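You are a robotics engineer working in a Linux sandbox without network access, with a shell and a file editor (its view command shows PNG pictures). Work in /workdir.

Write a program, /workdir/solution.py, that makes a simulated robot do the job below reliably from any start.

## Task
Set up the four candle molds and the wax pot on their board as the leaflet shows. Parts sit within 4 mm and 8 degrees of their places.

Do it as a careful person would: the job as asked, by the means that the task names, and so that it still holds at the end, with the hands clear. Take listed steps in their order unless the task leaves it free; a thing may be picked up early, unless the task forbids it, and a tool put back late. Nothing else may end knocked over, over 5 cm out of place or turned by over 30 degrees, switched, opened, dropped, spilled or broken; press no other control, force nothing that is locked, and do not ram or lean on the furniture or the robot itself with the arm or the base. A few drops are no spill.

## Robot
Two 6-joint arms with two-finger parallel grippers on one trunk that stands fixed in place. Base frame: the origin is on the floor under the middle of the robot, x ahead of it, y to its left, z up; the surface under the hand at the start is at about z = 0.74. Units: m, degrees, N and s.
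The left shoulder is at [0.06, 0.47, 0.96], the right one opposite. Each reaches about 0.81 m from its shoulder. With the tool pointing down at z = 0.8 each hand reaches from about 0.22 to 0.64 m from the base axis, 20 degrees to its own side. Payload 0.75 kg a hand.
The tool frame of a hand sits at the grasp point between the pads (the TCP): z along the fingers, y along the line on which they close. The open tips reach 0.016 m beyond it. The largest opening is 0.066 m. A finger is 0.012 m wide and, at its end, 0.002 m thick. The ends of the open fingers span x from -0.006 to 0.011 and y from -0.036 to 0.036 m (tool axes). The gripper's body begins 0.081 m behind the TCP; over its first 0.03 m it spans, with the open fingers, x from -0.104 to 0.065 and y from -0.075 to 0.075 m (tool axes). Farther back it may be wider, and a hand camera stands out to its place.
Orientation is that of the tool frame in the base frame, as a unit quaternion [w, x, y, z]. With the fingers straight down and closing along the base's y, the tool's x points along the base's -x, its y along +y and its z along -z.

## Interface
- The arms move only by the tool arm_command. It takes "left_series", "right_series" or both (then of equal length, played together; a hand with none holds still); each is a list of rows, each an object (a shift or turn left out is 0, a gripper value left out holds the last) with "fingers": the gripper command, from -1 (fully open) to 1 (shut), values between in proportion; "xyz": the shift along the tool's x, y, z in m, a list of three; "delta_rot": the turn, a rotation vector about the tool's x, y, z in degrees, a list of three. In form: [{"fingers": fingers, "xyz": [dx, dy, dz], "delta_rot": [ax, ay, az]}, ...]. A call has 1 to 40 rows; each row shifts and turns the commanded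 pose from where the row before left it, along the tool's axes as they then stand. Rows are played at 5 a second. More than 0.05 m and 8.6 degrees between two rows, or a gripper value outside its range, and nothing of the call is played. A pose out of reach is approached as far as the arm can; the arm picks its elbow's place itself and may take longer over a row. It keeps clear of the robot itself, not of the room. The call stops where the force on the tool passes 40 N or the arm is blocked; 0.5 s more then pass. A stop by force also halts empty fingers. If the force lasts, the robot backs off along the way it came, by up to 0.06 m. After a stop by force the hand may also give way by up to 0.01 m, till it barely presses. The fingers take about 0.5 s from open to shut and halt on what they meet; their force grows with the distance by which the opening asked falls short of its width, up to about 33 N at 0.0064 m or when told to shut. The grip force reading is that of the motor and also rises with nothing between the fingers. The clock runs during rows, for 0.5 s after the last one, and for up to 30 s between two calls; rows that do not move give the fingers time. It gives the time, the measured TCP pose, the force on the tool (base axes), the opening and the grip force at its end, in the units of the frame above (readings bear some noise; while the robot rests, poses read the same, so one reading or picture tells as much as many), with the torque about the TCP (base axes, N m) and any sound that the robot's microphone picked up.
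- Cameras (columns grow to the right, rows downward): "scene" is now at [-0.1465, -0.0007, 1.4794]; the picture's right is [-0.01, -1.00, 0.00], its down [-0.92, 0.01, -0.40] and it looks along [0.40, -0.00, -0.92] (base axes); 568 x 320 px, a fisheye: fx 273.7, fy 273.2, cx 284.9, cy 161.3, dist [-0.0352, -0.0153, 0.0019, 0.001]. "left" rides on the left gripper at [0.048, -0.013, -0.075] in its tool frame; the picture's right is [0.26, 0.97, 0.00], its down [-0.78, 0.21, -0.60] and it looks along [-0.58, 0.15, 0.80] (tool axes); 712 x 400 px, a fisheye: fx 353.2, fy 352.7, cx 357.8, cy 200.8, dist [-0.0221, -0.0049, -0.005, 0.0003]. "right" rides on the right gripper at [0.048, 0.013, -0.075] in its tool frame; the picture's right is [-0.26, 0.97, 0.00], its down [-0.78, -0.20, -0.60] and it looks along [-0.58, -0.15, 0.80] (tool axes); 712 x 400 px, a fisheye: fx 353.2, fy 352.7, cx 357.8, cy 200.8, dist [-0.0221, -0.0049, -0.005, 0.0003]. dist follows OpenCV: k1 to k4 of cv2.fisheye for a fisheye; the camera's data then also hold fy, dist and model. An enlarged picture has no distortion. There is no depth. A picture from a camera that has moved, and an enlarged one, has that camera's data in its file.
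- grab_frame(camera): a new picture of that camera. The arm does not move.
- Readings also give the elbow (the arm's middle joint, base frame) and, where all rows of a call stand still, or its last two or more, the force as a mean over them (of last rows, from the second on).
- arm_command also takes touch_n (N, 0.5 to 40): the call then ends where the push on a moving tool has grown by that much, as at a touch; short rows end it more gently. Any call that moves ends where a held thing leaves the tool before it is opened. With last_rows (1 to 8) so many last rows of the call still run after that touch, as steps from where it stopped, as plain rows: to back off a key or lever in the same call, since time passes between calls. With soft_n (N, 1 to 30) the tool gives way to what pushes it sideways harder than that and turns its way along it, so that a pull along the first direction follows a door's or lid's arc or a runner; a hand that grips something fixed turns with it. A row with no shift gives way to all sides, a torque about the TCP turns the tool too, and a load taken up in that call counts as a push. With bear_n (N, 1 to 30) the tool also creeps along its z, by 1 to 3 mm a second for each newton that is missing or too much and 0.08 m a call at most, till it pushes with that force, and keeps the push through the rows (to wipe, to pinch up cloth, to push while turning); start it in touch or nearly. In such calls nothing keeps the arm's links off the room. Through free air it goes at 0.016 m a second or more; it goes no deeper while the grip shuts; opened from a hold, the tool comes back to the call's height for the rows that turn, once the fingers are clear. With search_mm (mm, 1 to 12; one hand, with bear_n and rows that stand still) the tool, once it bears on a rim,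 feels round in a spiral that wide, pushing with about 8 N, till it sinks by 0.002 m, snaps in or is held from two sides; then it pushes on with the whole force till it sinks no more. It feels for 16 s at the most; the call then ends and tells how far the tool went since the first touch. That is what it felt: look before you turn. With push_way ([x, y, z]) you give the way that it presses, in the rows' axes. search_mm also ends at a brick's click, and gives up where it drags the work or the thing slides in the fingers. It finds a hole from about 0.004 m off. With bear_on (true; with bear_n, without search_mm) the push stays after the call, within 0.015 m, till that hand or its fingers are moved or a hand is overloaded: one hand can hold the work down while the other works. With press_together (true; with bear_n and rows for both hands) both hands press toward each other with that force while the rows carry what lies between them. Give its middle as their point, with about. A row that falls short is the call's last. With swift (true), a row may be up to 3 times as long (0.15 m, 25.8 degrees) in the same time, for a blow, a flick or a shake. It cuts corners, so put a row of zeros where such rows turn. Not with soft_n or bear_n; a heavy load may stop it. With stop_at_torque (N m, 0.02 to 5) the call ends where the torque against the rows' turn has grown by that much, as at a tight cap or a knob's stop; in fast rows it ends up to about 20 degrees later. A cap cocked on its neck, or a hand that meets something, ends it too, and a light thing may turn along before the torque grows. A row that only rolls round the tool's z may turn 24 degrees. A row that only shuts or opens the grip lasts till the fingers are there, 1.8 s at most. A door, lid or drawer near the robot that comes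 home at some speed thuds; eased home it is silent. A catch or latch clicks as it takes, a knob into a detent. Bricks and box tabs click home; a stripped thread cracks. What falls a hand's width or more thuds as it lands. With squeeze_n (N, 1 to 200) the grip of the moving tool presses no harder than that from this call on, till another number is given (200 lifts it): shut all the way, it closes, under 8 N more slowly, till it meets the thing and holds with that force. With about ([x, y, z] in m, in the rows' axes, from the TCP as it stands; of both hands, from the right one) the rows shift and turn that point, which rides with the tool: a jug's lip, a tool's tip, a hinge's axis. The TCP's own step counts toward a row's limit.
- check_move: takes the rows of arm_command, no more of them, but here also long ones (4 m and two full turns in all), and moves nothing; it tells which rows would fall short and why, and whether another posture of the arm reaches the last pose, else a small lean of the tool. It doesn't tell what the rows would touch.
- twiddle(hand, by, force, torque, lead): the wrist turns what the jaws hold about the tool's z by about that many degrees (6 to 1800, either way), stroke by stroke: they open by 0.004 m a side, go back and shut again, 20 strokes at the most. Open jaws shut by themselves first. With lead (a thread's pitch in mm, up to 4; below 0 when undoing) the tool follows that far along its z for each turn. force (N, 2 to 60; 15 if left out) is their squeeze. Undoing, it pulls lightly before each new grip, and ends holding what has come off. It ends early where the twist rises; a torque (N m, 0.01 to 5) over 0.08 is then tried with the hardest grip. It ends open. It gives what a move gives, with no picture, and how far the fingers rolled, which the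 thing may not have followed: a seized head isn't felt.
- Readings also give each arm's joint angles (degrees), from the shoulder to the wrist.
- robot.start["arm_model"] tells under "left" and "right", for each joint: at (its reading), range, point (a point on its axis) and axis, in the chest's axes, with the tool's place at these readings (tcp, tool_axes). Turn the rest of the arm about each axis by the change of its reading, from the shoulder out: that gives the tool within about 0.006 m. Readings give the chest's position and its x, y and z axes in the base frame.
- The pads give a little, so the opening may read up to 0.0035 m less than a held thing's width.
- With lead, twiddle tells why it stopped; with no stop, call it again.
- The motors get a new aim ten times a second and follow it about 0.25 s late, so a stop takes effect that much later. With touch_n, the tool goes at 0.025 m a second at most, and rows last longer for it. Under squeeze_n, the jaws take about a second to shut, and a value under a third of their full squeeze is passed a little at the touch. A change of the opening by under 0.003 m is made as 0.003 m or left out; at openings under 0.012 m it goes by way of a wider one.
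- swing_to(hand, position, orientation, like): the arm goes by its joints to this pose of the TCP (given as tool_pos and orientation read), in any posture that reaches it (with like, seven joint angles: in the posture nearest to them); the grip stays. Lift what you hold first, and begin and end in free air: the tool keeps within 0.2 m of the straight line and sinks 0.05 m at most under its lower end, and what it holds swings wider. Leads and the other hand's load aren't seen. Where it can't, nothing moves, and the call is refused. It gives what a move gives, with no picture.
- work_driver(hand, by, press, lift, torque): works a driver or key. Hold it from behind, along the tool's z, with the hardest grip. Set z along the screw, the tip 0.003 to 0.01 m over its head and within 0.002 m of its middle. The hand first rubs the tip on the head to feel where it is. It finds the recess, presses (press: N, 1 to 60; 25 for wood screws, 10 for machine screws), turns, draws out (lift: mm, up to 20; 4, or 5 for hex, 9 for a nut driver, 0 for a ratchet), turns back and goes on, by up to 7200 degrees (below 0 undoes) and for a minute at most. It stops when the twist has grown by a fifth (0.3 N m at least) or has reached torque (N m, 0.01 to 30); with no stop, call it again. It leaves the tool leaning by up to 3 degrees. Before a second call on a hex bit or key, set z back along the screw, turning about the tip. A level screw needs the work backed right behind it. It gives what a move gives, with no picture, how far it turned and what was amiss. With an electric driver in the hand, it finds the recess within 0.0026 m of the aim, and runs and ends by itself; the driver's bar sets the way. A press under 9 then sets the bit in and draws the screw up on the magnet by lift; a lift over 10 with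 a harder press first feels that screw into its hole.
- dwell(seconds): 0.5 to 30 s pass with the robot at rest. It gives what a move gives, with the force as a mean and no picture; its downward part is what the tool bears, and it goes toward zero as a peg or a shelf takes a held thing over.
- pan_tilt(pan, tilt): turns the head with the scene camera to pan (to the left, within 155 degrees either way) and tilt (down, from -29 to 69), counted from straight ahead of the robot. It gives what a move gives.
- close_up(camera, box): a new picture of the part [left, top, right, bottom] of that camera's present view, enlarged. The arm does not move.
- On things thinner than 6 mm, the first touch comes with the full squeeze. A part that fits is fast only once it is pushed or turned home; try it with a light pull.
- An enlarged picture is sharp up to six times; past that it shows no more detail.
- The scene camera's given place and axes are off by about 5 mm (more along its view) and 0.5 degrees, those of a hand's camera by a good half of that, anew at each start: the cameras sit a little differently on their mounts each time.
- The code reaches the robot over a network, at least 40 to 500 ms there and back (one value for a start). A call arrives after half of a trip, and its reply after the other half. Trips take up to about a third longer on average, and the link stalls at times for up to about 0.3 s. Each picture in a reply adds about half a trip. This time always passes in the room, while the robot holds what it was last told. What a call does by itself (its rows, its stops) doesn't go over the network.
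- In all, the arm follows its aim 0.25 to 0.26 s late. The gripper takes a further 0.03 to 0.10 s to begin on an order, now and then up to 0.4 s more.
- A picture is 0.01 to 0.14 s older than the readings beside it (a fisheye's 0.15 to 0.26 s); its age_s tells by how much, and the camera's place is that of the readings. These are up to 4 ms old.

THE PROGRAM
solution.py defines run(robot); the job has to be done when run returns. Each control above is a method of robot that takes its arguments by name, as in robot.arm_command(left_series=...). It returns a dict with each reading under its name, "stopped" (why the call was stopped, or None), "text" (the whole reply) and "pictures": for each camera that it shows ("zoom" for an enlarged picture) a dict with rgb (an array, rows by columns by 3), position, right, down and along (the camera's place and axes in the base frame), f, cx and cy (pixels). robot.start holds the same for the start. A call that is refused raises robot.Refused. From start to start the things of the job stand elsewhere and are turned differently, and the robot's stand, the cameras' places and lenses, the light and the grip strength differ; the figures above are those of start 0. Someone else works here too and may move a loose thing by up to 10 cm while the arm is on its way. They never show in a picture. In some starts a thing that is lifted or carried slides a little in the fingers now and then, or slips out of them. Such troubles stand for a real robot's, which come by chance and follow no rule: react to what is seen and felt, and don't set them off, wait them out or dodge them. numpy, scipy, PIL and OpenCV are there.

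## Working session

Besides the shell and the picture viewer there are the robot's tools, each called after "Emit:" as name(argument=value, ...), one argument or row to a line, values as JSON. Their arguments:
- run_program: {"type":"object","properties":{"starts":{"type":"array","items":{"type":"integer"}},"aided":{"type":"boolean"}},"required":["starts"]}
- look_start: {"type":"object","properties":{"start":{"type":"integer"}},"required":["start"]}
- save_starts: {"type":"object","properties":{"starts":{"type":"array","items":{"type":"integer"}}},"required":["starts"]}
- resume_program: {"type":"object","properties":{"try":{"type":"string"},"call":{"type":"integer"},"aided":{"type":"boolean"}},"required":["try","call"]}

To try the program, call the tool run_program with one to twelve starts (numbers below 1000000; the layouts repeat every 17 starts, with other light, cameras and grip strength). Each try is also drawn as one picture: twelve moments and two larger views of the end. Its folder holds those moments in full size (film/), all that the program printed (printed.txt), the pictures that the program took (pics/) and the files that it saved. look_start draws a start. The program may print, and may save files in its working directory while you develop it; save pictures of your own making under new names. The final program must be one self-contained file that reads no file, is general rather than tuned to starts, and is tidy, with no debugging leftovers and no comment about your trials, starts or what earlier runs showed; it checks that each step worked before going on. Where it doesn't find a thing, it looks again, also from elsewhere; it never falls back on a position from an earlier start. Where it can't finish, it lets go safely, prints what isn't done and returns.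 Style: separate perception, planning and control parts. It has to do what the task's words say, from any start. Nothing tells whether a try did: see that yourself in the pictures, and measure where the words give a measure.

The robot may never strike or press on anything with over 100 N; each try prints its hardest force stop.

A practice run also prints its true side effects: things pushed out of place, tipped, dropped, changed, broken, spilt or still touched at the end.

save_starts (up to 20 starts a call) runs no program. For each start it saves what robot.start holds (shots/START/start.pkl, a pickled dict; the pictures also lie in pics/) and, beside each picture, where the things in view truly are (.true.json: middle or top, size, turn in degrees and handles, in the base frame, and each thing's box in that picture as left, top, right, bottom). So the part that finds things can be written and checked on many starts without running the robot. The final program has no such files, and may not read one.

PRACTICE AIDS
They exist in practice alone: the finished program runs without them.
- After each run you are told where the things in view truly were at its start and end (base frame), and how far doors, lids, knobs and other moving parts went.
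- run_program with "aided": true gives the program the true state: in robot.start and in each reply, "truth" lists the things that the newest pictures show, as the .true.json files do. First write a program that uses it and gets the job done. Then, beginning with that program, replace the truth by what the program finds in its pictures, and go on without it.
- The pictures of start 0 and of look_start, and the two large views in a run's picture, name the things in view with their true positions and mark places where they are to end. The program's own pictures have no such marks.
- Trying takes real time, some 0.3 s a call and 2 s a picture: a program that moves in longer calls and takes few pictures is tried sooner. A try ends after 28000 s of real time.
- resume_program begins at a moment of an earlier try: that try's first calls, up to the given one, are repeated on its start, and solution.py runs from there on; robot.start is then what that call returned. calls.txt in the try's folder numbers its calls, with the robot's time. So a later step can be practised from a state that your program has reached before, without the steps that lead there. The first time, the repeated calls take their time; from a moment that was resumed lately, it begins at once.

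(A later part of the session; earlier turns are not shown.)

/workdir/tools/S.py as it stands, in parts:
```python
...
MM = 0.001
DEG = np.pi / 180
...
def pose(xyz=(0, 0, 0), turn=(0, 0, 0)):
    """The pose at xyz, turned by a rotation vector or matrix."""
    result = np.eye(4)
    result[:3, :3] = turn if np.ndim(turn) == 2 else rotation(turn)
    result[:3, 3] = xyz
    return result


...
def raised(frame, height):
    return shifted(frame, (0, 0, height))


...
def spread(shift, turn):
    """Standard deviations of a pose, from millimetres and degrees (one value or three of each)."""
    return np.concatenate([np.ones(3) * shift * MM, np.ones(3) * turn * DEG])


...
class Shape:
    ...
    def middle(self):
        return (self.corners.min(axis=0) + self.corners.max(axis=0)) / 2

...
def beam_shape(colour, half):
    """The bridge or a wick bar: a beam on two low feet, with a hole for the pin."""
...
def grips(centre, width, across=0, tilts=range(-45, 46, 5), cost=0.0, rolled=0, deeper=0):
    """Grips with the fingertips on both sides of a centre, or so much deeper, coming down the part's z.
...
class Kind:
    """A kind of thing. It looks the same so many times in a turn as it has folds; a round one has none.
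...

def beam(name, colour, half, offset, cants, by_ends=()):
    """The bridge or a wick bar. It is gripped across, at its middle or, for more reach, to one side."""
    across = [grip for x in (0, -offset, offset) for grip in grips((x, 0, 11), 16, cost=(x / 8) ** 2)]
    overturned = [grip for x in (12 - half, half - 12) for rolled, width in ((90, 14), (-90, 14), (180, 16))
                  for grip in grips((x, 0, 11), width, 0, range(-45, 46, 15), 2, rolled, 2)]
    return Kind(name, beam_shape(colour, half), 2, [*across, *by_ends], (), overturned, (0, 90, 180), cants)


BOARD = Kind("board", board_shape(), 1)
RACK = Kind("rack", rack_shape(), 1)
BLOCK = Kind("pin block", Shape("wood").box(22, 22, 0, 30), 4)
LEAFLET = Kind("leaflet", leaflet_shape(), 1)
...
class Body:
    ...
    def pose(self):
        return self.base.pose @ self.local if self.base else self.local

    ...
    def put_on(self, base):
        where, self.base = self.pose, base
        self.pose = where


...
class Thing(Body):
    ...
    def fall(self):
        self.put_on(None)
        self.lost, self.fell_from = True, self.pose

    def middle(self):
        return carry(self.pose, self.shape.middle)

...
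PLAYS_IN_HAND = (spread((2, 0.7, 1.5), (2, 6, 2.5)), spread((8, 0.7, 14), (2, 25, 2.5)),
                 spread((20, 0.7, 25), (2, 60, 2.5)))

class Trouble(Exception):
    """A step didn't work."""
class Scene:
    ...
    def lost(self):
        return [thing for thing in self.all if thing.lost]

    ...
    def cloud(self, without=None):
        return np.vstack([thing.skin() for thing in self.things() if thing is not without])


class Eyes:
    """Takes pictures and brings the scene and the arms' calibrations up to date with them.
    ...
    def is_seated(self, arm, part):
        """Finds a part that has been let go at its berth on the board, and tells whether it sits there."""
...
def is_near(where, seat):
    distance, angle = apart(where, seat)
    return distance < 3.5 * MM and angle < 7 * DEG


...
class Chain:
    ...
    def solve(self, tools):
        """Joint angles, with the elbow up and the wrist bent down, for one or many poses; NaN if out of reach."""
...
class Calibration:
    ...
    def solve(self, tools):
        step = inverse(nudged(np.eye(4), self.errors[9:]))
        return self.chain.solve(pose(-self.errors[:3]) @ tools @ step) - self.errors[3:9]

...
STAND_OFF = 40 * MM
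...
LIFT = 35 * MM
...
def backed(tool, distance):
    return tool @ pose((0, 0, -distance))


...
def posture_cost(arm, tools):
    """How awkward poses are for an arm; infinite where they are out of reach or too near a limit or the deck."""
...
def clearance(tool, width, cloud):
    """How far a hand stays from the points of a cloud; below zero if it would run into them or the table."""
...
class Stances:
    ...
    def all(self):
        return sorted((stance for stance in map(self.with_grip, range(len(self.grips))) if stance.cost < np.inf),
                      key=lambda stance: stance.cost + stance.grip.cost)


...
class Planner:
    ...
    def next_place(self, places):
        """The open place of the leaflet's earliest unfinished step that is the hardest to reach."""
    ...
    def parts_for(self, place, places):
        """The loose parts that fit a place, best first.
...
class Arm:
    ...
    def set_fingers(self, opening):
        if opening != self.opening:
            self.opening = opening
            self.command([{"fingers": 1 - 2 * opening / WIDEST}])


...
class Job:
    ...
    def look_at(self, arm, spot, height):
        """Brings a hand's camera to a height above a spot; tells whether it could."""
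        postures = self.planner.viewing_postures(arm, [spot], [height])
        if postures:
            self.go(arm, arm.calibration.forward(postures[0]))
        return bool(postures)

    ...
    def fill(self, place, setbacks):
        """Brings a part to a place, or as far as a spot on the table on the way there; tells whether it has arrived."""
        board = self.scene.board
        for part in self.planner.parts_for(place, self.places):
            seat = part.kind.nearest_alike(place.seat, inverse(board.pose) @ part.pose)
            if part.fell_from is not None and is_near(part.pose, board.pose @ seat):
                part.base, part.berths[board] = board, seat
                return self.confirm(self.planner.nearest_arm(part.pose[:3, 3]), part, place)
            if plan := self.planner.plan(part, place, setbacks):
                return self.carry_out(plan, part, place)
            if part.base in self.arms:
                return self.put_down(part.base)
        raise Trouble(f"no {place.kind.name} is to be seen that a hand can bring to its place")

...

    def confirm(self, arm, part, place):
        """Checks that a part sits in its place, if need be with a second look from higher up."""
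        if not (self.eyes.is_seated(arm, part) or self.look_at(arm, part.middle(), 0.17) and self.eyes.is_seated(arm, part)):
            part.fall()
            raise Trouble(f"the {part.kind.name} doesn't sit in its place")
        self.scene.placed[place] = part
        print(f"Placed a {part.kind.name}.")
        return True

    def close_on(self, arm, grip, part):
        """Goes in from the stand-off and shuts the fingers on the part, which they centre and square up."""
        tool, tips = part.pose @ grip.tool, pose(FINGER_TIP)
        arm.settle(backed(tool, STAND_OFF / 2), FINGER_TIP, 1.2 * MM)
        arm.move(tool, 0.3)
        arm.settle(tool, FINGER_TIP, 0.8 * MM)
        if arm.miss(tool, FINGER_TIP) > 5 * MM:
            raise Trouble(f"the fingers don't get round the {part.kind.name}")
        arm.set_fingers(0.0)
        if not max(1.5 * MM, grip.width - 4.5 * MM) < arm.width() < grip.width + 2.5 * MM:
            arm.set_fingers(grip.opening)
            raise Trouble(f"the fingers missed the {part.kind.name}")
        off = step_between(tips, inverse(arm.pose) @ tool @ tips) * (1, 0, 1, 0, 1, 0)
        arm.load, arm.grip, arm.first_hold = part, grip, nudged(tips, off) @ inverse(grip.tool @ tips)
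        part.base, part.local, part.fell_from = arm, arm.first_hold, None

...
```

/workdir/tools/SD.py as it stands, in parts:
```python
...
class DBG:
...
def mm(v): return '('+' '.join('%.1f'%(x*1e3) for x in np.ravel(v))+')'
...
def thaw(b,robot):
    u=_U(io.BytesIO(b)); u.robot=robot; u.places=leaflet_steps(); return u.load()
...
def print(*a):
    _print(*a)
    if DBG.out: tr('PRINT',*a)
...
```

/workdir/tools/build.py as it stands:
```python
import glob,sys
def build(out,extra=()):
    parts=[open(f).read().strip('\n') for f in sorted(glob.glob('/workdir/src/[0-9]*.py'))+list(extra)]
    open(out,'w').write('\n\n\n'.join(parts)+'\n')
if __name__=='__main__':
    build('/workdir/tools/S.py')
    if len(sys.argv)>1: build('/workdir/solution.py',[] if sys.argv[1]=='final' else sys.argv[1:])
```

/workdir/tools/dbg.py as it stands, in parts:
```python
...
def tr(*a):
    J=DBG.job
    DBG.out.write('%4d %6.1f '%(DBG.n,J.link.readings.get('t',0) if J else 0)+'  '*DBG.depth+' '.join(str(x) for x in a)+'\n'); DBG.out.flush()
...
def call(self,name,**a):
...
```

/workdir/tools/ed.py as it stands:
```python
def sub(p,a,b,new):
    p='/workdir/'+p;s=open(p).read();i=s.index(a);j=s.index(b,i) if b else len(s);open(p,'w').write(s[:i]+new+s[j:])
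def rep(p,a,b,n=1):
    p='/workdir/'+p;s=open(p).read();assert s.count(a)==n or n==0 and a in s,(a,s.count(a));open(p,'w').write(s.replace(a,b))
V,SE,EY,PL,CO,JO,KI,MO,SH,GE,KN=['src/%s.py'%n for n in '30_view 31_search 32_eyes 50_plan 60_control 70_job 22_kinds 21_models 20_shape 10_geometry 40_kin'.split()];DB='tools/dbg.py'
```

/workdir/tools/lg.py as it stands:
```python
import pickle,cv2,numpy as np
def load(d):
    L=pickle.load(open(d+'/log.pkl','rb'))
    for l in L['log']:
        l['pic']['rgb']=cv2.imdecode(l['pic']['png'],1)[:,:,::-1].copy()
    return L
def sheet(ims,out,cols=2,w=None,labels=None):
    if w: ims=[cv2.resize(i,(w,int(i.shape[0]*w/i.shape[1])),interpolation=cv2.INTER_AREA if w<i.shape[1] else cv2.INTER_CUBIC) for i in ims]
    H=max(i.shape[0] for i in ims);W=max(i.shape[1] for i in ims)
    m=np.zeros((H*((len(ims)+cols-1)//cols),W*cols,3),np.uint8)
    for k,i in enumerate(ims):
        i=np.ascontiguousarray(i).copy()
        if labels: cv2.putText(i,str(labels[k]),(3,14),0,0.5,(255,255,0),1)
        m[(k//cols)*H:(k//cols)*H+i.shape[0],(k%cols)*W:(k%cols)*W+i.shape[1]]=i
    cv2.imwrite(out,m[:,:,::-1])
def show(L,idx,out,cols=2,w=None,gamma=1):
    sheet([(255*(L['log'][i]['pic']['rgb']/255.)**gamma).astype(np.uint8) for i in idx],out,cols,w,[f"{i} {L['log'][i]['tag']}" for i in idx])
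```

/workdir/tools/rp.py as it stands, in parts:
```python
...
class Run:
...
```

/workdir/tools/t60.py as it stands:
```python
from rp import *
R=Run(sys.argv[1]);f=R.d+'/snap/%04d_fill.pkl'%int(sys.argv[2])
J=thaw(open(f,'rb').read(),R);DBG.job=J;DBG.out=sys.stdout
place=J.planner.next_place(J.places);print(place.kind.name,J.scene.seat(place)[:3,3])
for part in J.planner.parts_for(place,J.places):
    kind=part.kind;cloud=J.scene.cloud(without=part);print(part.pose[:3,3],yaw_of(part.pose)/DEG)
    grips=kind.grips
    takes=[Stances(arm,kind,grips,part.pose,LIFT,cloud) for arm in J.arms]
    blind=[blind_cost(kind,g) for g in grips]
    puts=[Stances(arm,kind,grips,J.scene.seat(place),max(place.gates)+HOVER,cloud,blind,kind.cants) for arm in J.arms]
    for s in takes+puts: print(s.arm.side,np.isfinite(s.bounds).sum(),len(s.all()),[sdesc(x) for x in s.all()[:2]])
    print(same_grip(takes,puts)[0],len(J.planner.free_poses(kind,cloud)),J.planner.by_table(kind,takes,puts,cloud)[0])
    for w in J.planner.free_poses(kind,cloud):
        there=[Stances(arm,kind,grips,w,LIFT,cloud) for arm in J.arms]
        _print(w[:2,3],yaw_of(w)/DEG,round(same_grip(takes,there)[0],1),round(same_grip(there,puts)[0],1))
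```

Emit:
run_program(
  starts=[1,2,10,13,14,15,16],
)

```text
start 1: the program ran to its end; ended at 17 s after 9 calls; force stops 0; side effects: none; picture: runs/030_start1/film.png
truly, at the start (base frame, m): mold board middle [0.503, -0.039, 0.757], turned -92.0 degrees; floor seal middle [0.393, -0.047, 0.748], turned -55.0 degrees; side panel middle [0.496, 0.382, 0.794], turned -16.0 degrees; side panel middle [0.485, 0.342, 0.794], turned -16.0 degrees; side panel middle [0.473, 0.302, 0.794], turned -16.0 degrees; side panel middle [0.461, 0.261, 0.794], turned -16.0 degrees; clamp collar middle [0.354, 0.15, 0.752], turned 56.0 degrees; long bridge middle [0.604, 0.271, 0.749], turned -76.0 degrees; long wick pin middle [0.349, 0.328, 0.801], turned -116.0 degrees; votive mold middle [0.607, -0.304, 0.765], turned 132.0 degrees; short wick pin middle [0.312, 0.017, 0.78], turned 155.0 degrees; wick bar middle [0.386, -0.234, 0.749], turned -146.0 degrees; votive mold middle [0.488, -0.562, 0.765], turned -113.0 degrees; short wick pin middle [0.405, -0.131, 0.78], turned -47.0 degrees; wick bar middle [0.349, -0.451, 0.749], turned 83.0 degrees; votive mold middle [0.512, -0.306, 0.765], turned -113.0 degrees
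truly, at the end (base frame, m): mold board middle [0.503, -0.039, 0.757], turned -92.0 degrees; floor seal middle [0.393, -0.047, 0.748], turned -55.0 degrees; side panel middle [0.496, 0.382, 0.794], turned -16.0 degrees; side panel middle [0.485, 0.342, 0.794], turned -16.0 degrees; side panel middle [0.473, 0.302, 0.794], turned -16.0 degrees; side panel middle [0.461, 0.261, 0.794], turned -16.0 degrees; clamp collar middle [0.354, 0.15, 0.752], turned 56.0 degrees; long bridge middle [0.604, 0.271, 0.749], turned -76.0 degrees; long wick pin middle [0.349, 0.328, 0.801], turned -116.0 degrees; votive mold middle [0.607, -0.304, 0.765], turned 132.0 degrees; short wick pin middle [0.312, 0.017, 0.78], turned 155.0 degrees; wick bar middle [0.386, -0.234, 0.749], turned -146.0 degrees; votive mold middle [0.488, -0.562, 0.765], turned -113.0 degrees; short wick pin middle [0.405, -0.131, 0.78], turned -47.0 degrees; wick bar middle [0.349, -0.451, 0.749], turned 83.0 degrees; votive mold middle [0.512, -0.306, 0.765], turned -113.0 degrees
[]

start 2: the program ran to its end; ended at 13 s after 9 calls; force stops 0; side effects: none; picture: runs/030_start2/film.png
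truly, at the start (base frame, m): mold board middle [0.44, 0.1, 0.757], turned -90.0 degrees; floor seal middle [0.345, 0.08, 0.748], turned 91.0 degrees; side panel middle [0.498, 0.536, 0.794], turned 7.0 degrees; side panel middle [0.503, 0.494, 0.794], turned 7.0 degrees; side panel middle [0.508, 0.452, 0.794], turned 7.0 degrees; side panel middle [0.513, 0.41, 0.794], turned 7.0 degrees; clamp collar middle [0.337, 0.298, 0.752], turned -88.0 degrees; long bridge middle [0.547, 0.286, 0.749], turned -55.0 degrees; long wick pin middle [0.343, 0.406, 0.801], turned -71.0 degrees; votive mold middle [0.447, -0.142, 0.765], turned -102.0 degrees; short wick pin middle [0.268, -0.014, 0.78], turned 155.0 degrees; wick bar middle [0.359, -0.287, 0.749], turned 53.0 degrees; votive mold middle [0.329, -0.395, 0.765], turned -23.0 degrees; short wick pin middle [0.326, 0.211, 0.78], turned -177.0 degrees; wick bar middle [0.298, -0.143, 0.749], turned 66.0 degrees; votive mold middle [0.343, -0.03, 0.765], turned -77.0 degrees
truly, at the end (base frame, m): mold board middle [0.44, 0.1, 0.757], turned -90.0 degrees; floor seal middle [0.345, 0.08, 0.748], turned 91.0 degrees; side panel middle [0.498, 0.536, 0.794], turned 7.0 degrees; side panel middle [0.503, 0.494, 0.794], turned 7.0 degrees; side panel middle [0.508, 0.452, 0.794], turned 7.0 degrees; side panel middle [0.513, 0.41, 0.794], turned 7.0 degrees; clamp collar middle [0.337, 0.298, 0.752], turned -88.0 degrees; long bridge middle [0.547, 0.286, 0.749], turned -55.0 degrees; long wick pin middle [0.343, 0.406, 0.801], turned -71.0 degrees; votive mold middle [0.447, -0.142, 0.765], turned -102.0 degrees; short wick pin middle [0.268, -0.014, 0.78], turned 155.0 degrees; wick bar middle [0.359, -0.287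, 0.749], turned 53.0 degrees; votive mold middle [0.329, -0.395, 0.765], turned -23.0 degrees; short wick pin middle [0.326, 0.211, 0.78], turned -177.0 degrees; wick bar middle [0.298, -0.143, 0.749], turned 66.0 degrees; votive mold middle [0.343, -0.03, 0.765], turned -77.0 degrees
[]

start 10: the program ran to its end; ended at 17 s after 9 calls; force stops 0; side effects: none; picture: runs/030_start10/film.png
truly, at the start (base frame, m): mold board middle [0.445, 0.056, 0.757], turned -92.0 degrees; floor seal middle [0.315, 0.058, 0.748], turned -88.0 degrees; side panel middle [0.456, 0.464, 0.794], turned -20.0 degrees; side panel middle [0.441, 0.424, 0.794], turned -20.0 degrees; side panel middle [0.427, 0.385, 0.794], turned -20.0 degrees; side panel middle [0.412, 0.345, 0.794], turned -20.0 degrees; clamp collar middle [0.301, 0.246, 0.752], turned 171.0 degrees; long bridge middle [0.298, 0.344, 0.749], turned 178.0 degrees; long wick pin middle [0.289, 0.445, 0.801], turned -76.0 degrees; votive mold middle [0.443, -0.222, 0.765], turned 11.0 degrees; short wick pin middle [0.33, -0.027, 0.78], turned 97.0 degrees; wick bar middle [0.342, 0.152, 0.749], turned 60.0 degrees; votive mold middle [0.322, -0.258, 0.765], turned -22.0 degrees; short wick pin middle [0.564, -0.106, 0.78], turned -137.0 degrees; wick bar middle [0.558, -0.311, 0.749], turned 108.0 degrees; votive mold middle [0.444, -0.362, 0.765], turned -156.0 degrees
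truly, at the end (base frame, m): mold board middle [0.445, 0.056, 0.757], turned -92.0 degrees; floor seal middle [0.315, 0.058, 0.748], turned -88.0 degrees; side panel middle [0.456, 0.464, 0.794], turned -20.0 degrees; side panel middle [0.441, 0.424, 0.794], turned -20.0 degrees; side panel middle [0.427, 0.385, 0.794], turned -20.0 degrees; side panel middle [0.412, 0.345, 0.794], turned -20.0 degrees; clamp collar middle [0.301, 0.246, 0.752], turned 171.0 degrees; long bridge middle [0.298, 0.344, 0.749], turned 178.0 degrees; long wick pin middle [0.289, 0.445, 0.801], turned -76.0 degrees; votive mold middle [0.443, -0.222, 0.765], turned 11.0 degrees; short wick pin middle [0.33, -0.027, 0.78], turned 97.0 degrees; wick bar middle [0.342, 0.152, 0.749], turned 60.0 degrees; votive mold middle [0.322, -0.258, 0.765], turned -22.0 degrees; short wick pin middle [0.564, -0.106, 0.78], turned -137.0 degrees; wick bar middle [0.558, -0.311, 0.749], turned 108.0 degrees; votive mold middle [0.444, -0.362, 0.765], turned -156.0 degrees
[]

start 13: the program ran to its end; ended at 15 s after 9 calls; force stops 0; side effects: none; picture: runs/030_start13/film.png
truly, at the start (base frame, m): mold board middle [0.49, -0.05, 0.757], turned -90.0 degrees; floor seal middle [0.317, 0.042, 0.748], turned -18.0 degrees; side panel middle [0.489, 0.355, 0.794], turned -3.0 degrees; side panel middle [0.486, 0.313, 0.794], turned -3.0 degrees; side panel middle [0.484, 0.271, 0.794], turned -3.0 degrees; side panel middle [0.481, 0.229, 0.794], turned -3.0 degrees; clamp collar middle [0.338, 0.133, 0.752], turned -96.0 degrees; long bridge middle [0.613, 0.284, 0.749], turned -77.0 degrees; long wick pin middle [0.348, 0.306, 0.801], turned -82.0 degrees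; votive mold middle [0.345, -0.419, 0.765], turned 154.0 degrees; short wick pin middle [0.639, 0.092, 0.78], turned 60.0 degrees; wick bar middle [0.383, -0.161, 0.749], turned 96.0 degrees; votive mold middle [0.667, -0.428, 0.765], turned -38.0 degrees; short wick pin middle [0.375, -0.239, 0.78], turned -98.0 degrees; wick bar middle [0.413, -0.012, 0.749], turned 80.0 degrees; votive mold middle [0.556, -0.553, 0.765], turned -15.0 degrees
truly, at the end (base frame, m): mold board middle [0.49, -0.05, 0.757], turned -90.0 degrees; floor seal middle [0.317, 0.042, 0.748], turned -18.0 degrees; side panel middle [0.489, 0.355, 0.794], turned -3.0 degrees; side panel middle [0.486, 0.313, 0.794], turned -3.0 degrees; side panel middle [0.484, 0.271, 0.794], turned -3.0 degrees; side panel middle [0.481, 0.229, 0.794], turned -3.0 degrees; clamp collar middle [0.338, 0.133, 0.752], turned -96.0 degrees; long bridge middle [0.613, 0.284, 0.749], turned -77.0 degrees; long wick pin middle [0.348, 0.306, 0.801], turned -82.0 degrees; votive mold middle [0.345, -0.419, 0.765], turned 154.0 degrees; short wick pin middle [0.639, 0.092, 0.78], turned 60.0 degrees; wick bar middle [0.383, -0.161, 0.749], turned 96.0 degrees; votive mold middle [0.667, -0.428, 0.765], turned -38.0 degrees; short wick pin middle [0.375, -0.239, 0.78], turned -98.0 degrees; wick bar middle [0.413, -0.012, 0.749], turned 80.0 degrees; votive mold middle [0.556, -0.553, 0.765], turned -15.0 degrees
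[]

start 14: the program ran to its end; ended at 15 s after 9 calls; force stops 0; side effects: none; picture: runs/030_start14/film.png
truly, at the start (base frame, m): mold board middle [0.482, 0.01, 0.757], turned -88.0 degrees; floor seal middle [0.368, 0.075, 0.748], turned 28.0 degrees; side panel middle [0.586, 0.415, 0.794], turned -12.0 degrees; side panel middle [0.577, 0.374, 0.794], turned -12.0 degrees; side panel middle [0.569, 0.333, 0.794], turned -12.0 degrees; side panel middle [0.56, 0.292, 0.794], turned -12.0 degrees; clamp collar middle [0.344, 0.226, 0.752], turned 83.0 degrees; long bridge middle [0.61, 0.173, 0.749], turned 67.0 degrees; long wick pin middle [0.359, 0.415, 0.801], turned -124.0 degrees; votive mold middle [0.44, -0.297, 0.765], turned -75.0 degrees; short wick pin middle [0.362, -0.208, 0.78], turned -87.0 degrees; wick bar middle [0.516, -0.481, 0.749], turned 36.0 degrees; votive mold middle [0.334, -0.375, 0.765], turned -55.0 degrees; short wick pin middle [0.334, -0.059, 0.78], turned -17.0 degrees; wick bar middle [0.429, -0.42, 0.749], turned 45.0 degrees; votive mold middle [0.553, -0.348, 0.765], turned -127.0 degrees
truly, at the end (base frame, m): mold board middle [0.482, 0.01, 0.757], turned -88.0 degrees; floor seal middle [0.368, 0.075, 0.748], turned 28.0 degrees; side panel middle [0.586, 0.415, 0.794], turned -12.0 degrees; side panel middle [0.577, 0.374, 0.794], turned -12.0 degrees; side panel middle [0.569, 0.333, 0.794], turned -12.0 degrees; side panel middle [0.56, 0.292, 0.794], turned -12.0 degrees; clamp collar middle [0.344, 0.226, 0.752], turned 83.0 degrees; long bridge middle [0.61, 0.173, 0.749], turned 67.0 degrees; long wick pin middle [0.359, 0.415, 0.801], turned -124.0 degrees; votive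 mold middle [0.44, -0.297, 0.765], turned -75.0 degrees; short wick pin middle [0.362, -0.208, 0.78], turned -87.0 degrees; wick bar middle [0.516, -0.481, 0.749], turned 36.0 degrees; votive mold middle [0.334, -0.375, 0.765], turned -55.0 degrees; short wick pin middle [0.334, -0.059, 0.78], turned -17.0 degrees; wick bar middle [0.429, -0.42, 0.749], turned 45.0 degrees; votive mold middle [0.553, -0.348, 0.765], turned -127.0 degrees
[]

start 15: the program ran to its end; ended at 16 s after 9 calls; force stops 0; side effects: none; picture: runs/030_start15/film.png
truly, at the start (base frame, m): mold board middle [0.533, 0.114, 0.757], turned -90.0 degrees; floor seal middle [0.431, 0.183, 0.748], turned 146.0 degrees; side panel middle [0.522, 0.514, 0.794], turned 3.0 degrees; side panel middle [0.525, 0.472, 0.794], turned 3.0 degrees; side panel middle [0.527, 0.43, 0.794], turned 3.0 degrees; side panel middle [0.529, 0.388, 0.794], turned 3.0 degrees; clamp collar middle [0.488, 0.616, 0.752], turned -110.0 degrees; long bridge middle [0.746, 0.375, 0.749], turned -156.0 degrees; long wick pin middle [0.395, 0.44, 0.801], turned -79.0 degrees; votive mold middle [0.407, -0.35, 0.765], turned 7.0 degrees; short wick pin middle [0.45, -0.137, 0.78], turned 107.0 degrees; wick bar middle [0.577, -0.211, 0.749], turned -87.0 degrees; votive mold middle [0.552, -0.285, 0.765], turned 177.0 degrees; short wick pin middle [0.431, 0.364, 0.78], turned -96.0 degrees; wick bar middle [0.632, -0.054, 0.749], turned -48.0 degrees; votive mold middle [0.574, -0.137, 0.765], turned -3.0 degrees
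truly, at the end (base frame, m): mold board middle [0.533, 0.114, 0.757], turned -90.0 degrees; floor seal middle [0.431, 0.183, 0.748], turned 146.0 degrees; side panel middle [0.522, 0.514, 0.794], turned 3.0 degrees; side panel middle [0.525, 0.472, 0.794], turned 3.0 degrees; side panel middle [0.527, 0.43, 0.794], turned 3.0 degrees; side panel middle [0.529, 0.388, 0.794], turned 3.0 degrees; clamp collar middle [0.488, 0.616, 0.752], turned -110.0 degrees; long bridge middle [0.746, 0.375, 0.749], turned -156.0 degrees; long wick pin middle [0.395, 0.44, 0.801], turned -79.0 degrees; votive mold middle [0.407, -0.35, 0.765], turned 7.0 degrees; short wick pin middle [0.45, -0.137, 0.78], turned 107.0 degrees; wick bar middle [0.577, -0.211, 0.749], turned -87.0 degrees; votive mold middle [0.552, -0.285, 0.765], turned 177.0 degrees; short wick pin middle [0.431, 0.364, 0.78], turned -96.0 degrees; wick bar middle [0.632, -0.054, 0.749], turned -48.0 degrees; votive mold middle [0.574, -0.137, 0.765], turned -3.0 degrees
[]

start 16: the program ran to its end; ended at 17 s after 9 calls; force stops 0; side effects: none; picture: runs/030_start16/film.png
truly, at the start (base frame, m): mold board middle [0.446, -0.044, 0.757], turned -89.0 degrees; floor seal middle [0.327, 0.014, 0.748], turned 139.0 degrees; side panel middle [0.408, 0.357, 0.794], turned 1.0 degrees; side panel middle [0.408, 0.315, 0.794], turned 1.0 degrees; side panel middle [0.409, 0.273, 0.794], turned 1.0 degrees; side panel middle [0.409, 0.231, 0.794], turned 1.0 degrees; clamp collar middle [0.326, 0.131, 0.752], turned -101.0 degrees; long bridge middle [0.619, 0.282, 0.749], turned -84.0 degrees; long wick pin middle [0.31, 0.297, 0.801], turned -107.0 degrees; votive mold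 middle [0.45, -0.314, 0.765], turned -15.0 degrees; short wick pin middle [0.355, -0.277, 0.78], turned -29.0 degrees; wick bar middle [0.266, -0.123, 0.749], turned 101.0 degrees; votive mold middle [0.59, -0.493, 0.765], turned 113.0 degrees; short wick pin middle [0.338, -0.111, 0.78], turned 120.0 degrees; wick bar middle [0.375, -0.366, 0.749], turned 120.0 degrees; votive mold middle [0.276, -0.377, 0.765], turned -108.0 degrees
truly, at the end (base frame, m): mold board middle [0.446, -0.044, 0.757], turned -89.0 degrees; floor seal middle [0.327, 0.014, 0.748], turned 139.0 degrees; side panel middle [0.408, 0.357, 0.794], turned 1.0 degrees; side panel middle [0.408, 0.315, 0.794], turned 1.0 degrees; side panel middle [0.409, 0.273, 0.794], turned 1.0 degrees; side panel middle [0.409, 0.231, 0.794], turned 1.0 degrees; clamp collar middle [0.326, 0.131, 0.752], turned -101.0 degrees; long bridge middle [0.619, 0.282, 0.749], turned -84.0 degrees; long wick pin middle [0.31, 0.297, 0.801], turned -107.0 degrees; votive mold middle [0.45, -0.314, 0.765], turned -15.0 degrees; short wick pin middle [0.355, -0.277, 0.78], turned -29.0 degrees; wick bar middle [0.266, -0.123, 0.749], turned 101.0 degrees; votive mold middle [0.59, -0.493, 0.765], turned 113.0 degrees; short wick pin middle [0.338, -0.111, 0.78], turned 120.0 degrees; wick bar middle [0.375, -0.366, 0.749], turned 120.0 degrees; votive mold middle [0.276, -0.377, 0.765], turned -108.0 degrees
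[]
```

```bash
cd /workdir/tools; export OMP_NUM_THREADS=1 OPENBLAS_NUM_THREADS=1; cat > e3.py <<'E'
from ed import *
sub(KI,'def beam(','BOARD = Kind','''def beam(name, colour, half, offset, cants, by_ends=()):
    """The bridge or a wick bar. It is gripped across its middle or, for more reach, to one side or askew."""
    across = [grip for x in (0, -offset, offset) for grip in grips((x, 0, 11), 16, cost=(x / 8) ** 2)]
    askew = [grip for rolled in (-36, -28, -18, 18, 28, 36)
             for grip in grips((0, 0, 11), 18, 0, range(-30, 31, 10), abs(rolled) / 3, rolled, 1.5)]
    overturned = [grip for x in (12 - half, half - 12) for rolled, width in ((90, 14), (-90, 14), (180, 16))
                  for grip in grips((x, 0, 11), width, 0, range(-45, 46, 15), 2, rolled, 2)]
    return Kind(name, beam_shape(colour, half), 2, [*across, *by_ends, *askew], (), overturned, (0, 90, 180), cants)


''')
rep(EY,'''                 spread((20, 0.7, 25), (2, 60, 2.5)))''','''                 spread((20, 0.7, 25), (2, 60, 2.5)), spread((3, 4, 4), (40, 6, 2.5)))''')
sub(JO,'''            if part.fell_from is not None and is_near(''','''            if plan :=''','''            if part.fell_from is not None and is_near(part.pose, board.pose @ seat):
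                part.put_on(board)
                return self.accept(part, place)
''')
sub(JO,'''    def confirm(''','''    def close_on''','''    def confirm(self, arm, part, place):
        """Checks that a part sits in its place, if need be with a second look from higher up."""
        if not (self.eyes.is_seated(arm, part) or self.look_at(arm, part.middle(), 0.17) and self.eyes.is_seated(arm, part)):
            part.fall()
            raise Trouble(f"the {part.kind.name} doesn't sit in its place")
        return self.accept(part, place)

    def accept(self, part, place):
        self.scene.placed[place] = part
        print(f"Placed a {part.kind.name}.")
        return True

''')
E
python3 e3.py; python3 build.py; sed -i 's/^from rp import \*/from rp import *\nfrom builtins import print/; s/_print/print/' t60.py; python3 t60.py 029_start49 532 2>&1 | cut -c1-250 | head -12
```

```text
wick bar [0.53 0.18 0.79]
[ 0.63 -0.05  0.74] 132.05014290684986
left 0 0 []
right 18 0 []
left 222 156 ['l lean0 c3.5 w16 q[31 53 51  0 78 30]', 'l lean0 c3.5 w16 q[31 53 51  0 78 30]']
right 0 0 []
inf 36 inf
[ 0.38 -0.  ] 0.0 inf 3.5
[ 0.38 -0.  ] 29.999999999999996 inf 3.5
[ 0.38 -0.  ] 59.99999999999999 inf 3.5
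[ 0.38 -0.  ] 90.0 inf 3.5
[ 0.38 -0.  ] 119.99999999999999 inf 3.5
```

```bash
cd /workdir/tools; export OMP_NUM_THREADS=1 OPENBLAS_NUM_THREADS=1; cat > t61.py <<'E'
from rp import *
from builtins import print
R=Run(sys.argv[1]);f=R.d+'/snap/%04d_fill.pkl'%int(sys.argv[2])
J=thaw(open(f,'rb').read(),R);DBG.job=J;DBG.out=sys.stdout
place=J.planner.next_place(J.places)
part=J.planner.parts_for(place,J.places)[0];arm=J.arms[1];cloud=J.scene.cloud(without=part)
out=[]
for x,z,across,rolled,tilt in itertools.product((-20,-10,0,10,20),(11,13,15),(0,90),range(-40,41,4),range(-44,45,4)):
  if across==90 and (x or rolled): continue
  for g in grips((x,0,z),58 if across else 18,across,[tilt],0,rolled,0 if across else 1.5):
    T=part.pose@g.tool
    c=[float(posture_cost(arm,x)) for x in (T,raised(T,LIFT),backed(T,STAND_OFF))]
    if np.isfinite(c).all():
        cl=[clearance(T,g.opening,cloud),clearance(T,g.width,cloud),clearance(backed(T,STAND_OFF),g.opening,cloud)-6*MM]
        out.append((min(cl),x,z,across,rolled,tilt,(arm.calibration.solve(T)/DEG).round().astype(int).tolist(),np.round(c,1),mm(cl)))
for z in (11,13,15):
  for o in sorted([o for o in out if o[2]==z],key=lambda o:-o[0])[:6]: print(*o[1:])
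E
python3 t61.py 029_start49 532 | cut -c1-250
```

```text
-20 11 0 -36 4 [32, 67, 42, 15, 35, 70] [2.7 1.1 2.5] (17.0 17.0 19.3)
-20 11 0 -36 0 [34, 66, 44, 7, 32, 77] [2.6 1.5 3.2] (13.5 13.5 15.8)
-20 11 0 -32 -4 [35, 69, 37, -2, 40, 86] [3.7 0.9 1.4] (10.7 10.7 13.0)
-20 11 0 -36 -4 [33, 67, 43, 15, 34, -110] [2.5 1.2 2.7] (10.1 10.1 17.7)
-20 11 0 -36 -4 [35, 65, 46, -2, 31, 85] [2.8 1.8 3.6] (9.6 9.6 12.3)
-20 11 0 -32 -8 [37, 69, 38, -10, 39, 92] [3.4 0.8 1.5] (7.2 7.2 9.5)
-20 13 0 -40 12 [29, 67, 43, 33, 35, 52] [3.2 1.3 2.4] (23.3 23.3 25.9)
-20 13 0 -36 8 [31, 68, 39, 21, 38, 64] [3.4 0.8 1.7] (20.5 20.5 22.8)
-20 13 0 -40 8 [31, 66, 47, 27, 31, 57] [3.  2.1 3.6] (20.3 20.3 22.6)
-20 13 0 -40 -16 [28, 69, 41, 37, 39, -132] [4.3 1.3 2.3] (20.1 20.1 28.0)
-20 13 0 -36 4 [32, 67, 42, 14, 35, 70] [2.5 1.1 2.4] (17.2 17.2 19.5)
-20 13 0 -40 -12 [30, 67, 45, 33, 34, -128] [3.1 1.7 3.1] (16.7 16.7 24.6)
-20 15 0 -40 12 [29, 67, 44, 33, 35, 52] [3.  1.3 2.4] (23.6 23.6 25.9)
-20 15 0 -36 8 [31, 68, 39, 21, 39, 64] [3.1 0.8 1.7] (20.6 20.6 22.9)
-20 15 0 -40 -16 [28, 69, 41, 37, 39, -132] [4.  1.2 2.2] (20.5 20.5 28.1)
-20 15 0 -40 8 [31, 65, 47, 27, 31, 57] [2.9 2.  3.5] (20.4 20.4 22.7)
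-20 15 0 -36 4 [32, 67, 42, 14, 35, 70] [2.4 1.1 2.4] (17.5 17.5 19.8)
-20 15 0 -40 -12 [30, 66, 45, 33, 34, -128] [2.9 1.7 3. ] (17.2 17.2 24.8)
```

```bash
cd /workdir/tools; export OMP_NUM_THREADS=1 OPENBLAS_NUM_THREADS=1; python3 - <<'E'
from ed import *
rep(KI,'''    askew = [grip for rolled in (-36, -28, -18, 18, 28, 36)
             for grip in grips((0, 0, 11), 18, 0, range(-30, 31, 10), abs(rolled) / 3, rolled, 1.5)]
''','''    askew = [grip for x, rolled in itertools.product((0, -offset, offset), (-36, -28, -18, 18, 28, 36))
             for grip in grips((x, 0, 11), 18, 0, range(-30, 31, 10), abs(rolled) / 3 + abs(x) / 8, rolled, 1.5)]
''')
E
cat > res.py <<'E'
import sys,glob,build
# res.py run n [extra files]: solution.py that goes on from the fill snapshot n of a run
d=glob.glob('/workdir/runs/%s*'%sys.argv[1])[0];n=int(sys.argv[2])
open('/workdir/tools/_res.py','w').write('RESUME=(%d,%r)\n'%(n,open(d+'/snap/%04d_fill.pkl'%n,'rb').read()))
build.build('/workdir/tools/S.py');build.build('/workdir/solution.py',['dbg.py','_res.py']+sys.argv[3:])
E
python3 build.py; python3 t60.py 029_start49 532 2>&1 | cut -c1-250 | head -8; python3 res.py 029_start49 532; sed -n 530,535p ../runs/029_start49/calls.txt | cut -c1-150
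```

```text
wick bar [0.53 0.18 0.79]
[ 0.63 -0.05  0.74] 132.05014290684986
left 0 0 []
right 48 4 ['r lean36 c4.9 w18 q[34 66 45  7 32 77]', 'r lean36 c4.9 w18 q[34 66 45  7 32 77]']
left 360 204 ['l lean0 c3.5 w16 q[31 53 51  0 78 30]', 'l lean0 c3.5 w16 q[31 53 51  0 78 30]']
right 0 0 []
inf 36 32.17152739881
[ 0.38 -0.  ] 0.0 24.4 3.5
530 1197.7 s arm_command
531 1199.9 s arm_command
532 1200.1 s close_up
533 1205.9 s dwell
534 1206.7 s arm_command
535 1208.6 s arm_command
```

Emit:
resume_program(
  try="029_start49",
  call=532,
  aided=true,
)

```text
start 49: the program ran to its end; ended at 1378 s after 71 calls; force stops 0; side effects: none; picture: runs/031_start49/film.png
truly, at the start (base frame, m): mold board middle [0.533, 0.114, 0.757], turned -90.0 degrees; floor seal middle [0.431, 0.183, 0.748], turned 146.0 degrees; side panel middle [0.522, 0.514, 0.794], turned 3.0 degrees; side panel middle [0.525, 0.472, 0.794], turned 3.0 degrees; side panel middle [0.527, 0.43, 0.794], turned 3.0 degrees; side panel middle [0.529, 0.388, 0.794], turned 3.0 degrees; clamp collar middle [0.488, 0.616, 0.752], turned -110.0 degrees; long bridge middle [0.746, 0.375, 0.749], turned -156.0 degrees; long wick pin middle [0.395, 0.44, 0.801], turned -79.0 degrees; votive mold middle [0.407, -0.35, 0.765], turned 7.0 degrees; short wick pin middle [0.45, -0.137, 0.78], turned 107.0 degrees; wick bar middle [0.577, -0.211, 0.749], turned -87.0 degrees; votive mold middle [0.552, -0.285, 0.765], turned 177.0 degrees; short wick pin middle [0.431, 0.364, 0.78], turned -96.0 degrees; wick bar middle [0.632, -0.054, 0.749], turned -48.0 degrees; votive mold middle [0.574, -0.137, 0.765], turned -3.0 degrees
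truly, at the end (base frame, m): mold board middle [0.534, 0.114, 0.757], turned -90.0 degrees; floor seal middle [0.534, 0.265, 0.776], turned -180.0 degrees; side panel middle [0.507, 0.264, 0.798], turned -90.0 degrees; side panel middle [0.534, 0.292, 0.798], turned 0.0 degrees; side panel middle [0.561, 0.264, 0.798], turned -90.0 degrees; side panel middle [0.534, 0.237, 0.798], turned 0.0 degrees; clamp collar middle [0.534, 0.264, 0.85], turned -180.0 degrees; long bridge middle [0.535, 0.264, 0.857], turned 90.0 degrees; long wick pin middle [0.535, 0.263, 0.831], turned -136.0 degrees; votive mold middle [0.533, 0.04, 0.773], turned -54.0 degrees; short wick pin middle [0.534, 0.041, 0.792], turned -10.0 degrees; wick bar middle [0.533, 0.04, 0.803], turned 180.0 degrees; votive mold middle [0.533, 0.108, 0.773], turned -138.0 degrees; short wick pin middle [0.533, 0.177, 0.792], turned -6.0 degrees; wick bar middle [0.534, 0.176, 0.803], turned 0.0 degrees; votive mold middle [0.534, 0.176, 0.773], turned 118.0 degrees
Placed a wick bar.
Placed a wax pot.
All parts are in place.
placed 18 calls 603 t 1377.7 cpu 20
```

```bash
cd /workdir/tools; head -32 ../runs/031_start49/trace.txt | cut -c1-200; ls ../runs/031_start49/ov | head -4
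```

```text
 532 1200.1 fill wick bar (-62.0 0.0 54.0)
 532 1200.1   take r lean36 c4.9 w18 q[34 66 45  7 32 77]
 533 1211.2     set_fingers 32.0 -> 30.4 g0.1 F[1 0 0]
 536 1226.5     FIND_PART r | wick b 0.99/185 @(170.4 97.4 -0.3)(-0.0 0.1 -138.6) ERR (2.4 -0.6 -0.3) yaw -0.6 tilt 0.1/0 0.2s 
 538 1230.0     settle n2 off(0.0 -1.0 -1.6) 0.1 F[-1 -1 -1]
 541 1236.6     settle n2 off(0.7 0.0 0.1) 0.3 F[0 1 0]
 542 1237.7     set_fingers 0.0 -> 20.0 g19.9 F[1 2 0]
 544 1240.3     CHECK_LOAD r L1.00/173 dh(0.3 0.0 -0.1)(0.1 -0.1 0.4) @(171.1 96.0 33.6)(0.0 0.3 -138.2) ERR (2.1 0.0 -0.4) yaw -0.2 tilt 0.3/0 0.3s 
 546 1249.8   CHECK_LOAD r L0.99/172 dh(0.0 -0.0 0.0)(-0.0 -0.1 -0.0) @(117.0 -154.0 15.2)(0.2 -0.0 -60.5) ERR (-1.0 -1.0 0.2) yaw -0.5 tilt 0.2/0 0.3s 
 546 1249.8   set_down r lean36 c0.0 w18 q[44 56 66 40 55 -8]
 548 1253.7     lower n2 to 0.0 off(0.2 2.3 0.7) @(116.1 -154.1 0.4)(0.3 0.2 -60.6) F[1 0 2] 
 549 1254.7     set_fingers 32.0 -> 31.2 g0.0 F[2 0 4]
 550 1257.0 fill wick bar (-62.0 0.0 54.0)
 550 1257.0   take l lean0 c0.0 w16 q[55 60 48  0 74 84]
 553 1272.8     FIND_PART l | wick b 0.85/219 @(117.1 -153.6 -0.3)(-0.0 0.1 119.4) ERR (0.1 0.4 -0.3) yaw -0.6 tilt 0.1/0 0.4s 
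 554 1275.3     settle n1 off(0.1 0.5 -0.4) 0.2 F[-4  6 -1]
 555 1277.1     settle n0 off(0.2 -0.3 -0.7) 0.1 F[-1  1 -1]
 556 1278.1     set_fingers 0.0 -> 15.1 g20.0 F[ 0  0 -1]
 558 1280.8     CHECK_LOAD l L0.88/150 dh(0.0 0.0 0.3)(0.0 -0.1 -0.1) @(117.1 -153.4 35.2)(0.0 -0.1 119.4) ERR (0.1 -0.4 0.2) yaw -0.6 tilt 0.1/0 0.3s 
 558 1280.8   insert l lean0 c0.0 w16 q[31 53 51  0 78 30]
 559 1288.2     pass_gate (38.0)
 560 1288.2       WATCH l L0.97/150 dh(0.0 -0.1 -0.0)(-0.1 -0.0 0.1) @(-62.8 0.9 105.3)(-0.1 -0.3 90.4) ERR (0.1 -0.1 0.3) yaw 0.4 tilt 0.3/0 b0.94/229(0.3 0.1 -0.2) | short  0.00/0 @(-62.1 -0.2 12.0)
 561 1290.3       settle n1 off(0.7 1.0 -0.1) 0.2 F[ 7 -4  0]
 562 1290.3       WATCH l L0.94/148 dh(-0.0 -0.0 0.0)(0.0 0.1 -0.0) @(-63.5 -0.2 94.9)(-0.1 -0.1 90.2) ERR (0.5 -0.2 -0.1) yaw 0.2 tilt 0.1/0 b0.96/223(-0.0 -0.1 0.1) | short  0.00/0 @(-62.1 -0.2 12.0
 563 1292.4       settle n1 off(-0.4 0.2 -0.0) 0.2 F[-2  0 -1]
 567 1299.1       lower n4 to 7.0 off(-0.2 0.0 7.4) @(-62.5 -1.0 61.4)(-0.1 0.0 90.0) F[-1  1  0] 
 567 1299.1     pass_gate (4.0)
 568 1299.1       WATCH l b0.96/188(-0.1 -0.1 0.0) | votive 1.00/68 @(-61.8 0.4 8.1)(-0.2 0.1 -30.0) ERR (0.2 0.4 0.3) yaw 0.0 tilt 0.2/0 0.3s 
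 569 1301.1       settle n1 off(-0.1 0.1 1.0) 0.1 F[0 0 0]
 570 1302.7       lower n1 to 0.0 off(-0.7 0.0 0.3) @(-62.0 -0.2 54.3)(0.0 0.0 90.1) F[ 7 -5  0] 
 571 1304.2     set_fingers 30.0 -> 30.2 g0.2 F[-6  3 -1]
 573 1306.4   IS_SEATED l b0.97/180(0.5 -0.0 0.1) | wick b 0.88/179 @(-62.0 -0.0 54.1)(0.1 -0.0 90.0) ERR (0.0 -0.0 0.1) yaw 0.0 tilt 0.1/0 0.3s True
0536_find_part.jpg
0544_check_load.jpg
0546_check_load.jpg
0553_find_part.jpg
```

```bash
cd /workdir/tools; python3 - <<'E'
from ed import *
rep(KI,"grips((x, 0, 11), 18, 0, range(-30, 31, 10)","grips((x, 0, 11), 19.5, 0, range(-30, 31, 10)")
E
cat > drop.py <<'E'
START=int(os.getcwd().split('start')[-1])
A=['floor seal','wide panel','narrow panel','collar','bridge','long wick pin'];B=['votive mold','short wick pin','wick bar','wax pot']
MODE=START//17%4
DROPS=[[(k,'hover') for k in B]+[(k,'lift') for k in B],[(k,'lift') for k in A],[(k,'hover') for k in A],[]][MODE]
_init=Job.__init__
def init(self,robot):
    _init(self,robot)
    self.places=self.places[8:] if MODE==0 else self.places[:8]
Job.__init__=init
def provoke(arm,phase):
    if arm.load and (arm.load.kind.name,phase) in DROPS:
        DROPS.remove((arm.load.kind.name,phase));tr('PRINT','DROP',arm.load.kind.name,phase)
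        arm.set_fingers(arm.grip.opening);arm.link.call('dwell',seconds=0.5);arm.set_fingers(0.0);arm.aim=None
        raise Trouble('dropped')
_cl=Eyes.check_load
def cl(self,arm): provoke(arm,'lift');return _cl(self,arm)
Eyes.check_load=cl
_w=Eyes.watch
def w(self,arm,*a): provoke(arm,'hover');return _w(self,arm,*a)
Eyes.watch=w
_ns=Job.next_step
def ns(self):
    try: _ns(self)
    except Trouble as e:
        p=self.planner.next_place(self.places);print('SKIP',p.kind.name)
        self.places=[x for x in self.places if x is not p and not any(p in g for g in x.gates.values())]
        if any(a.load for a in self.arms): raise
        for t in self.scene.lost(): self.scene.all.remove(t)
Job.next_step=ns
MOST_ATTEMPTS=6
E
python3 build.py dbg.py drop.py
```

```text
(no output)
```

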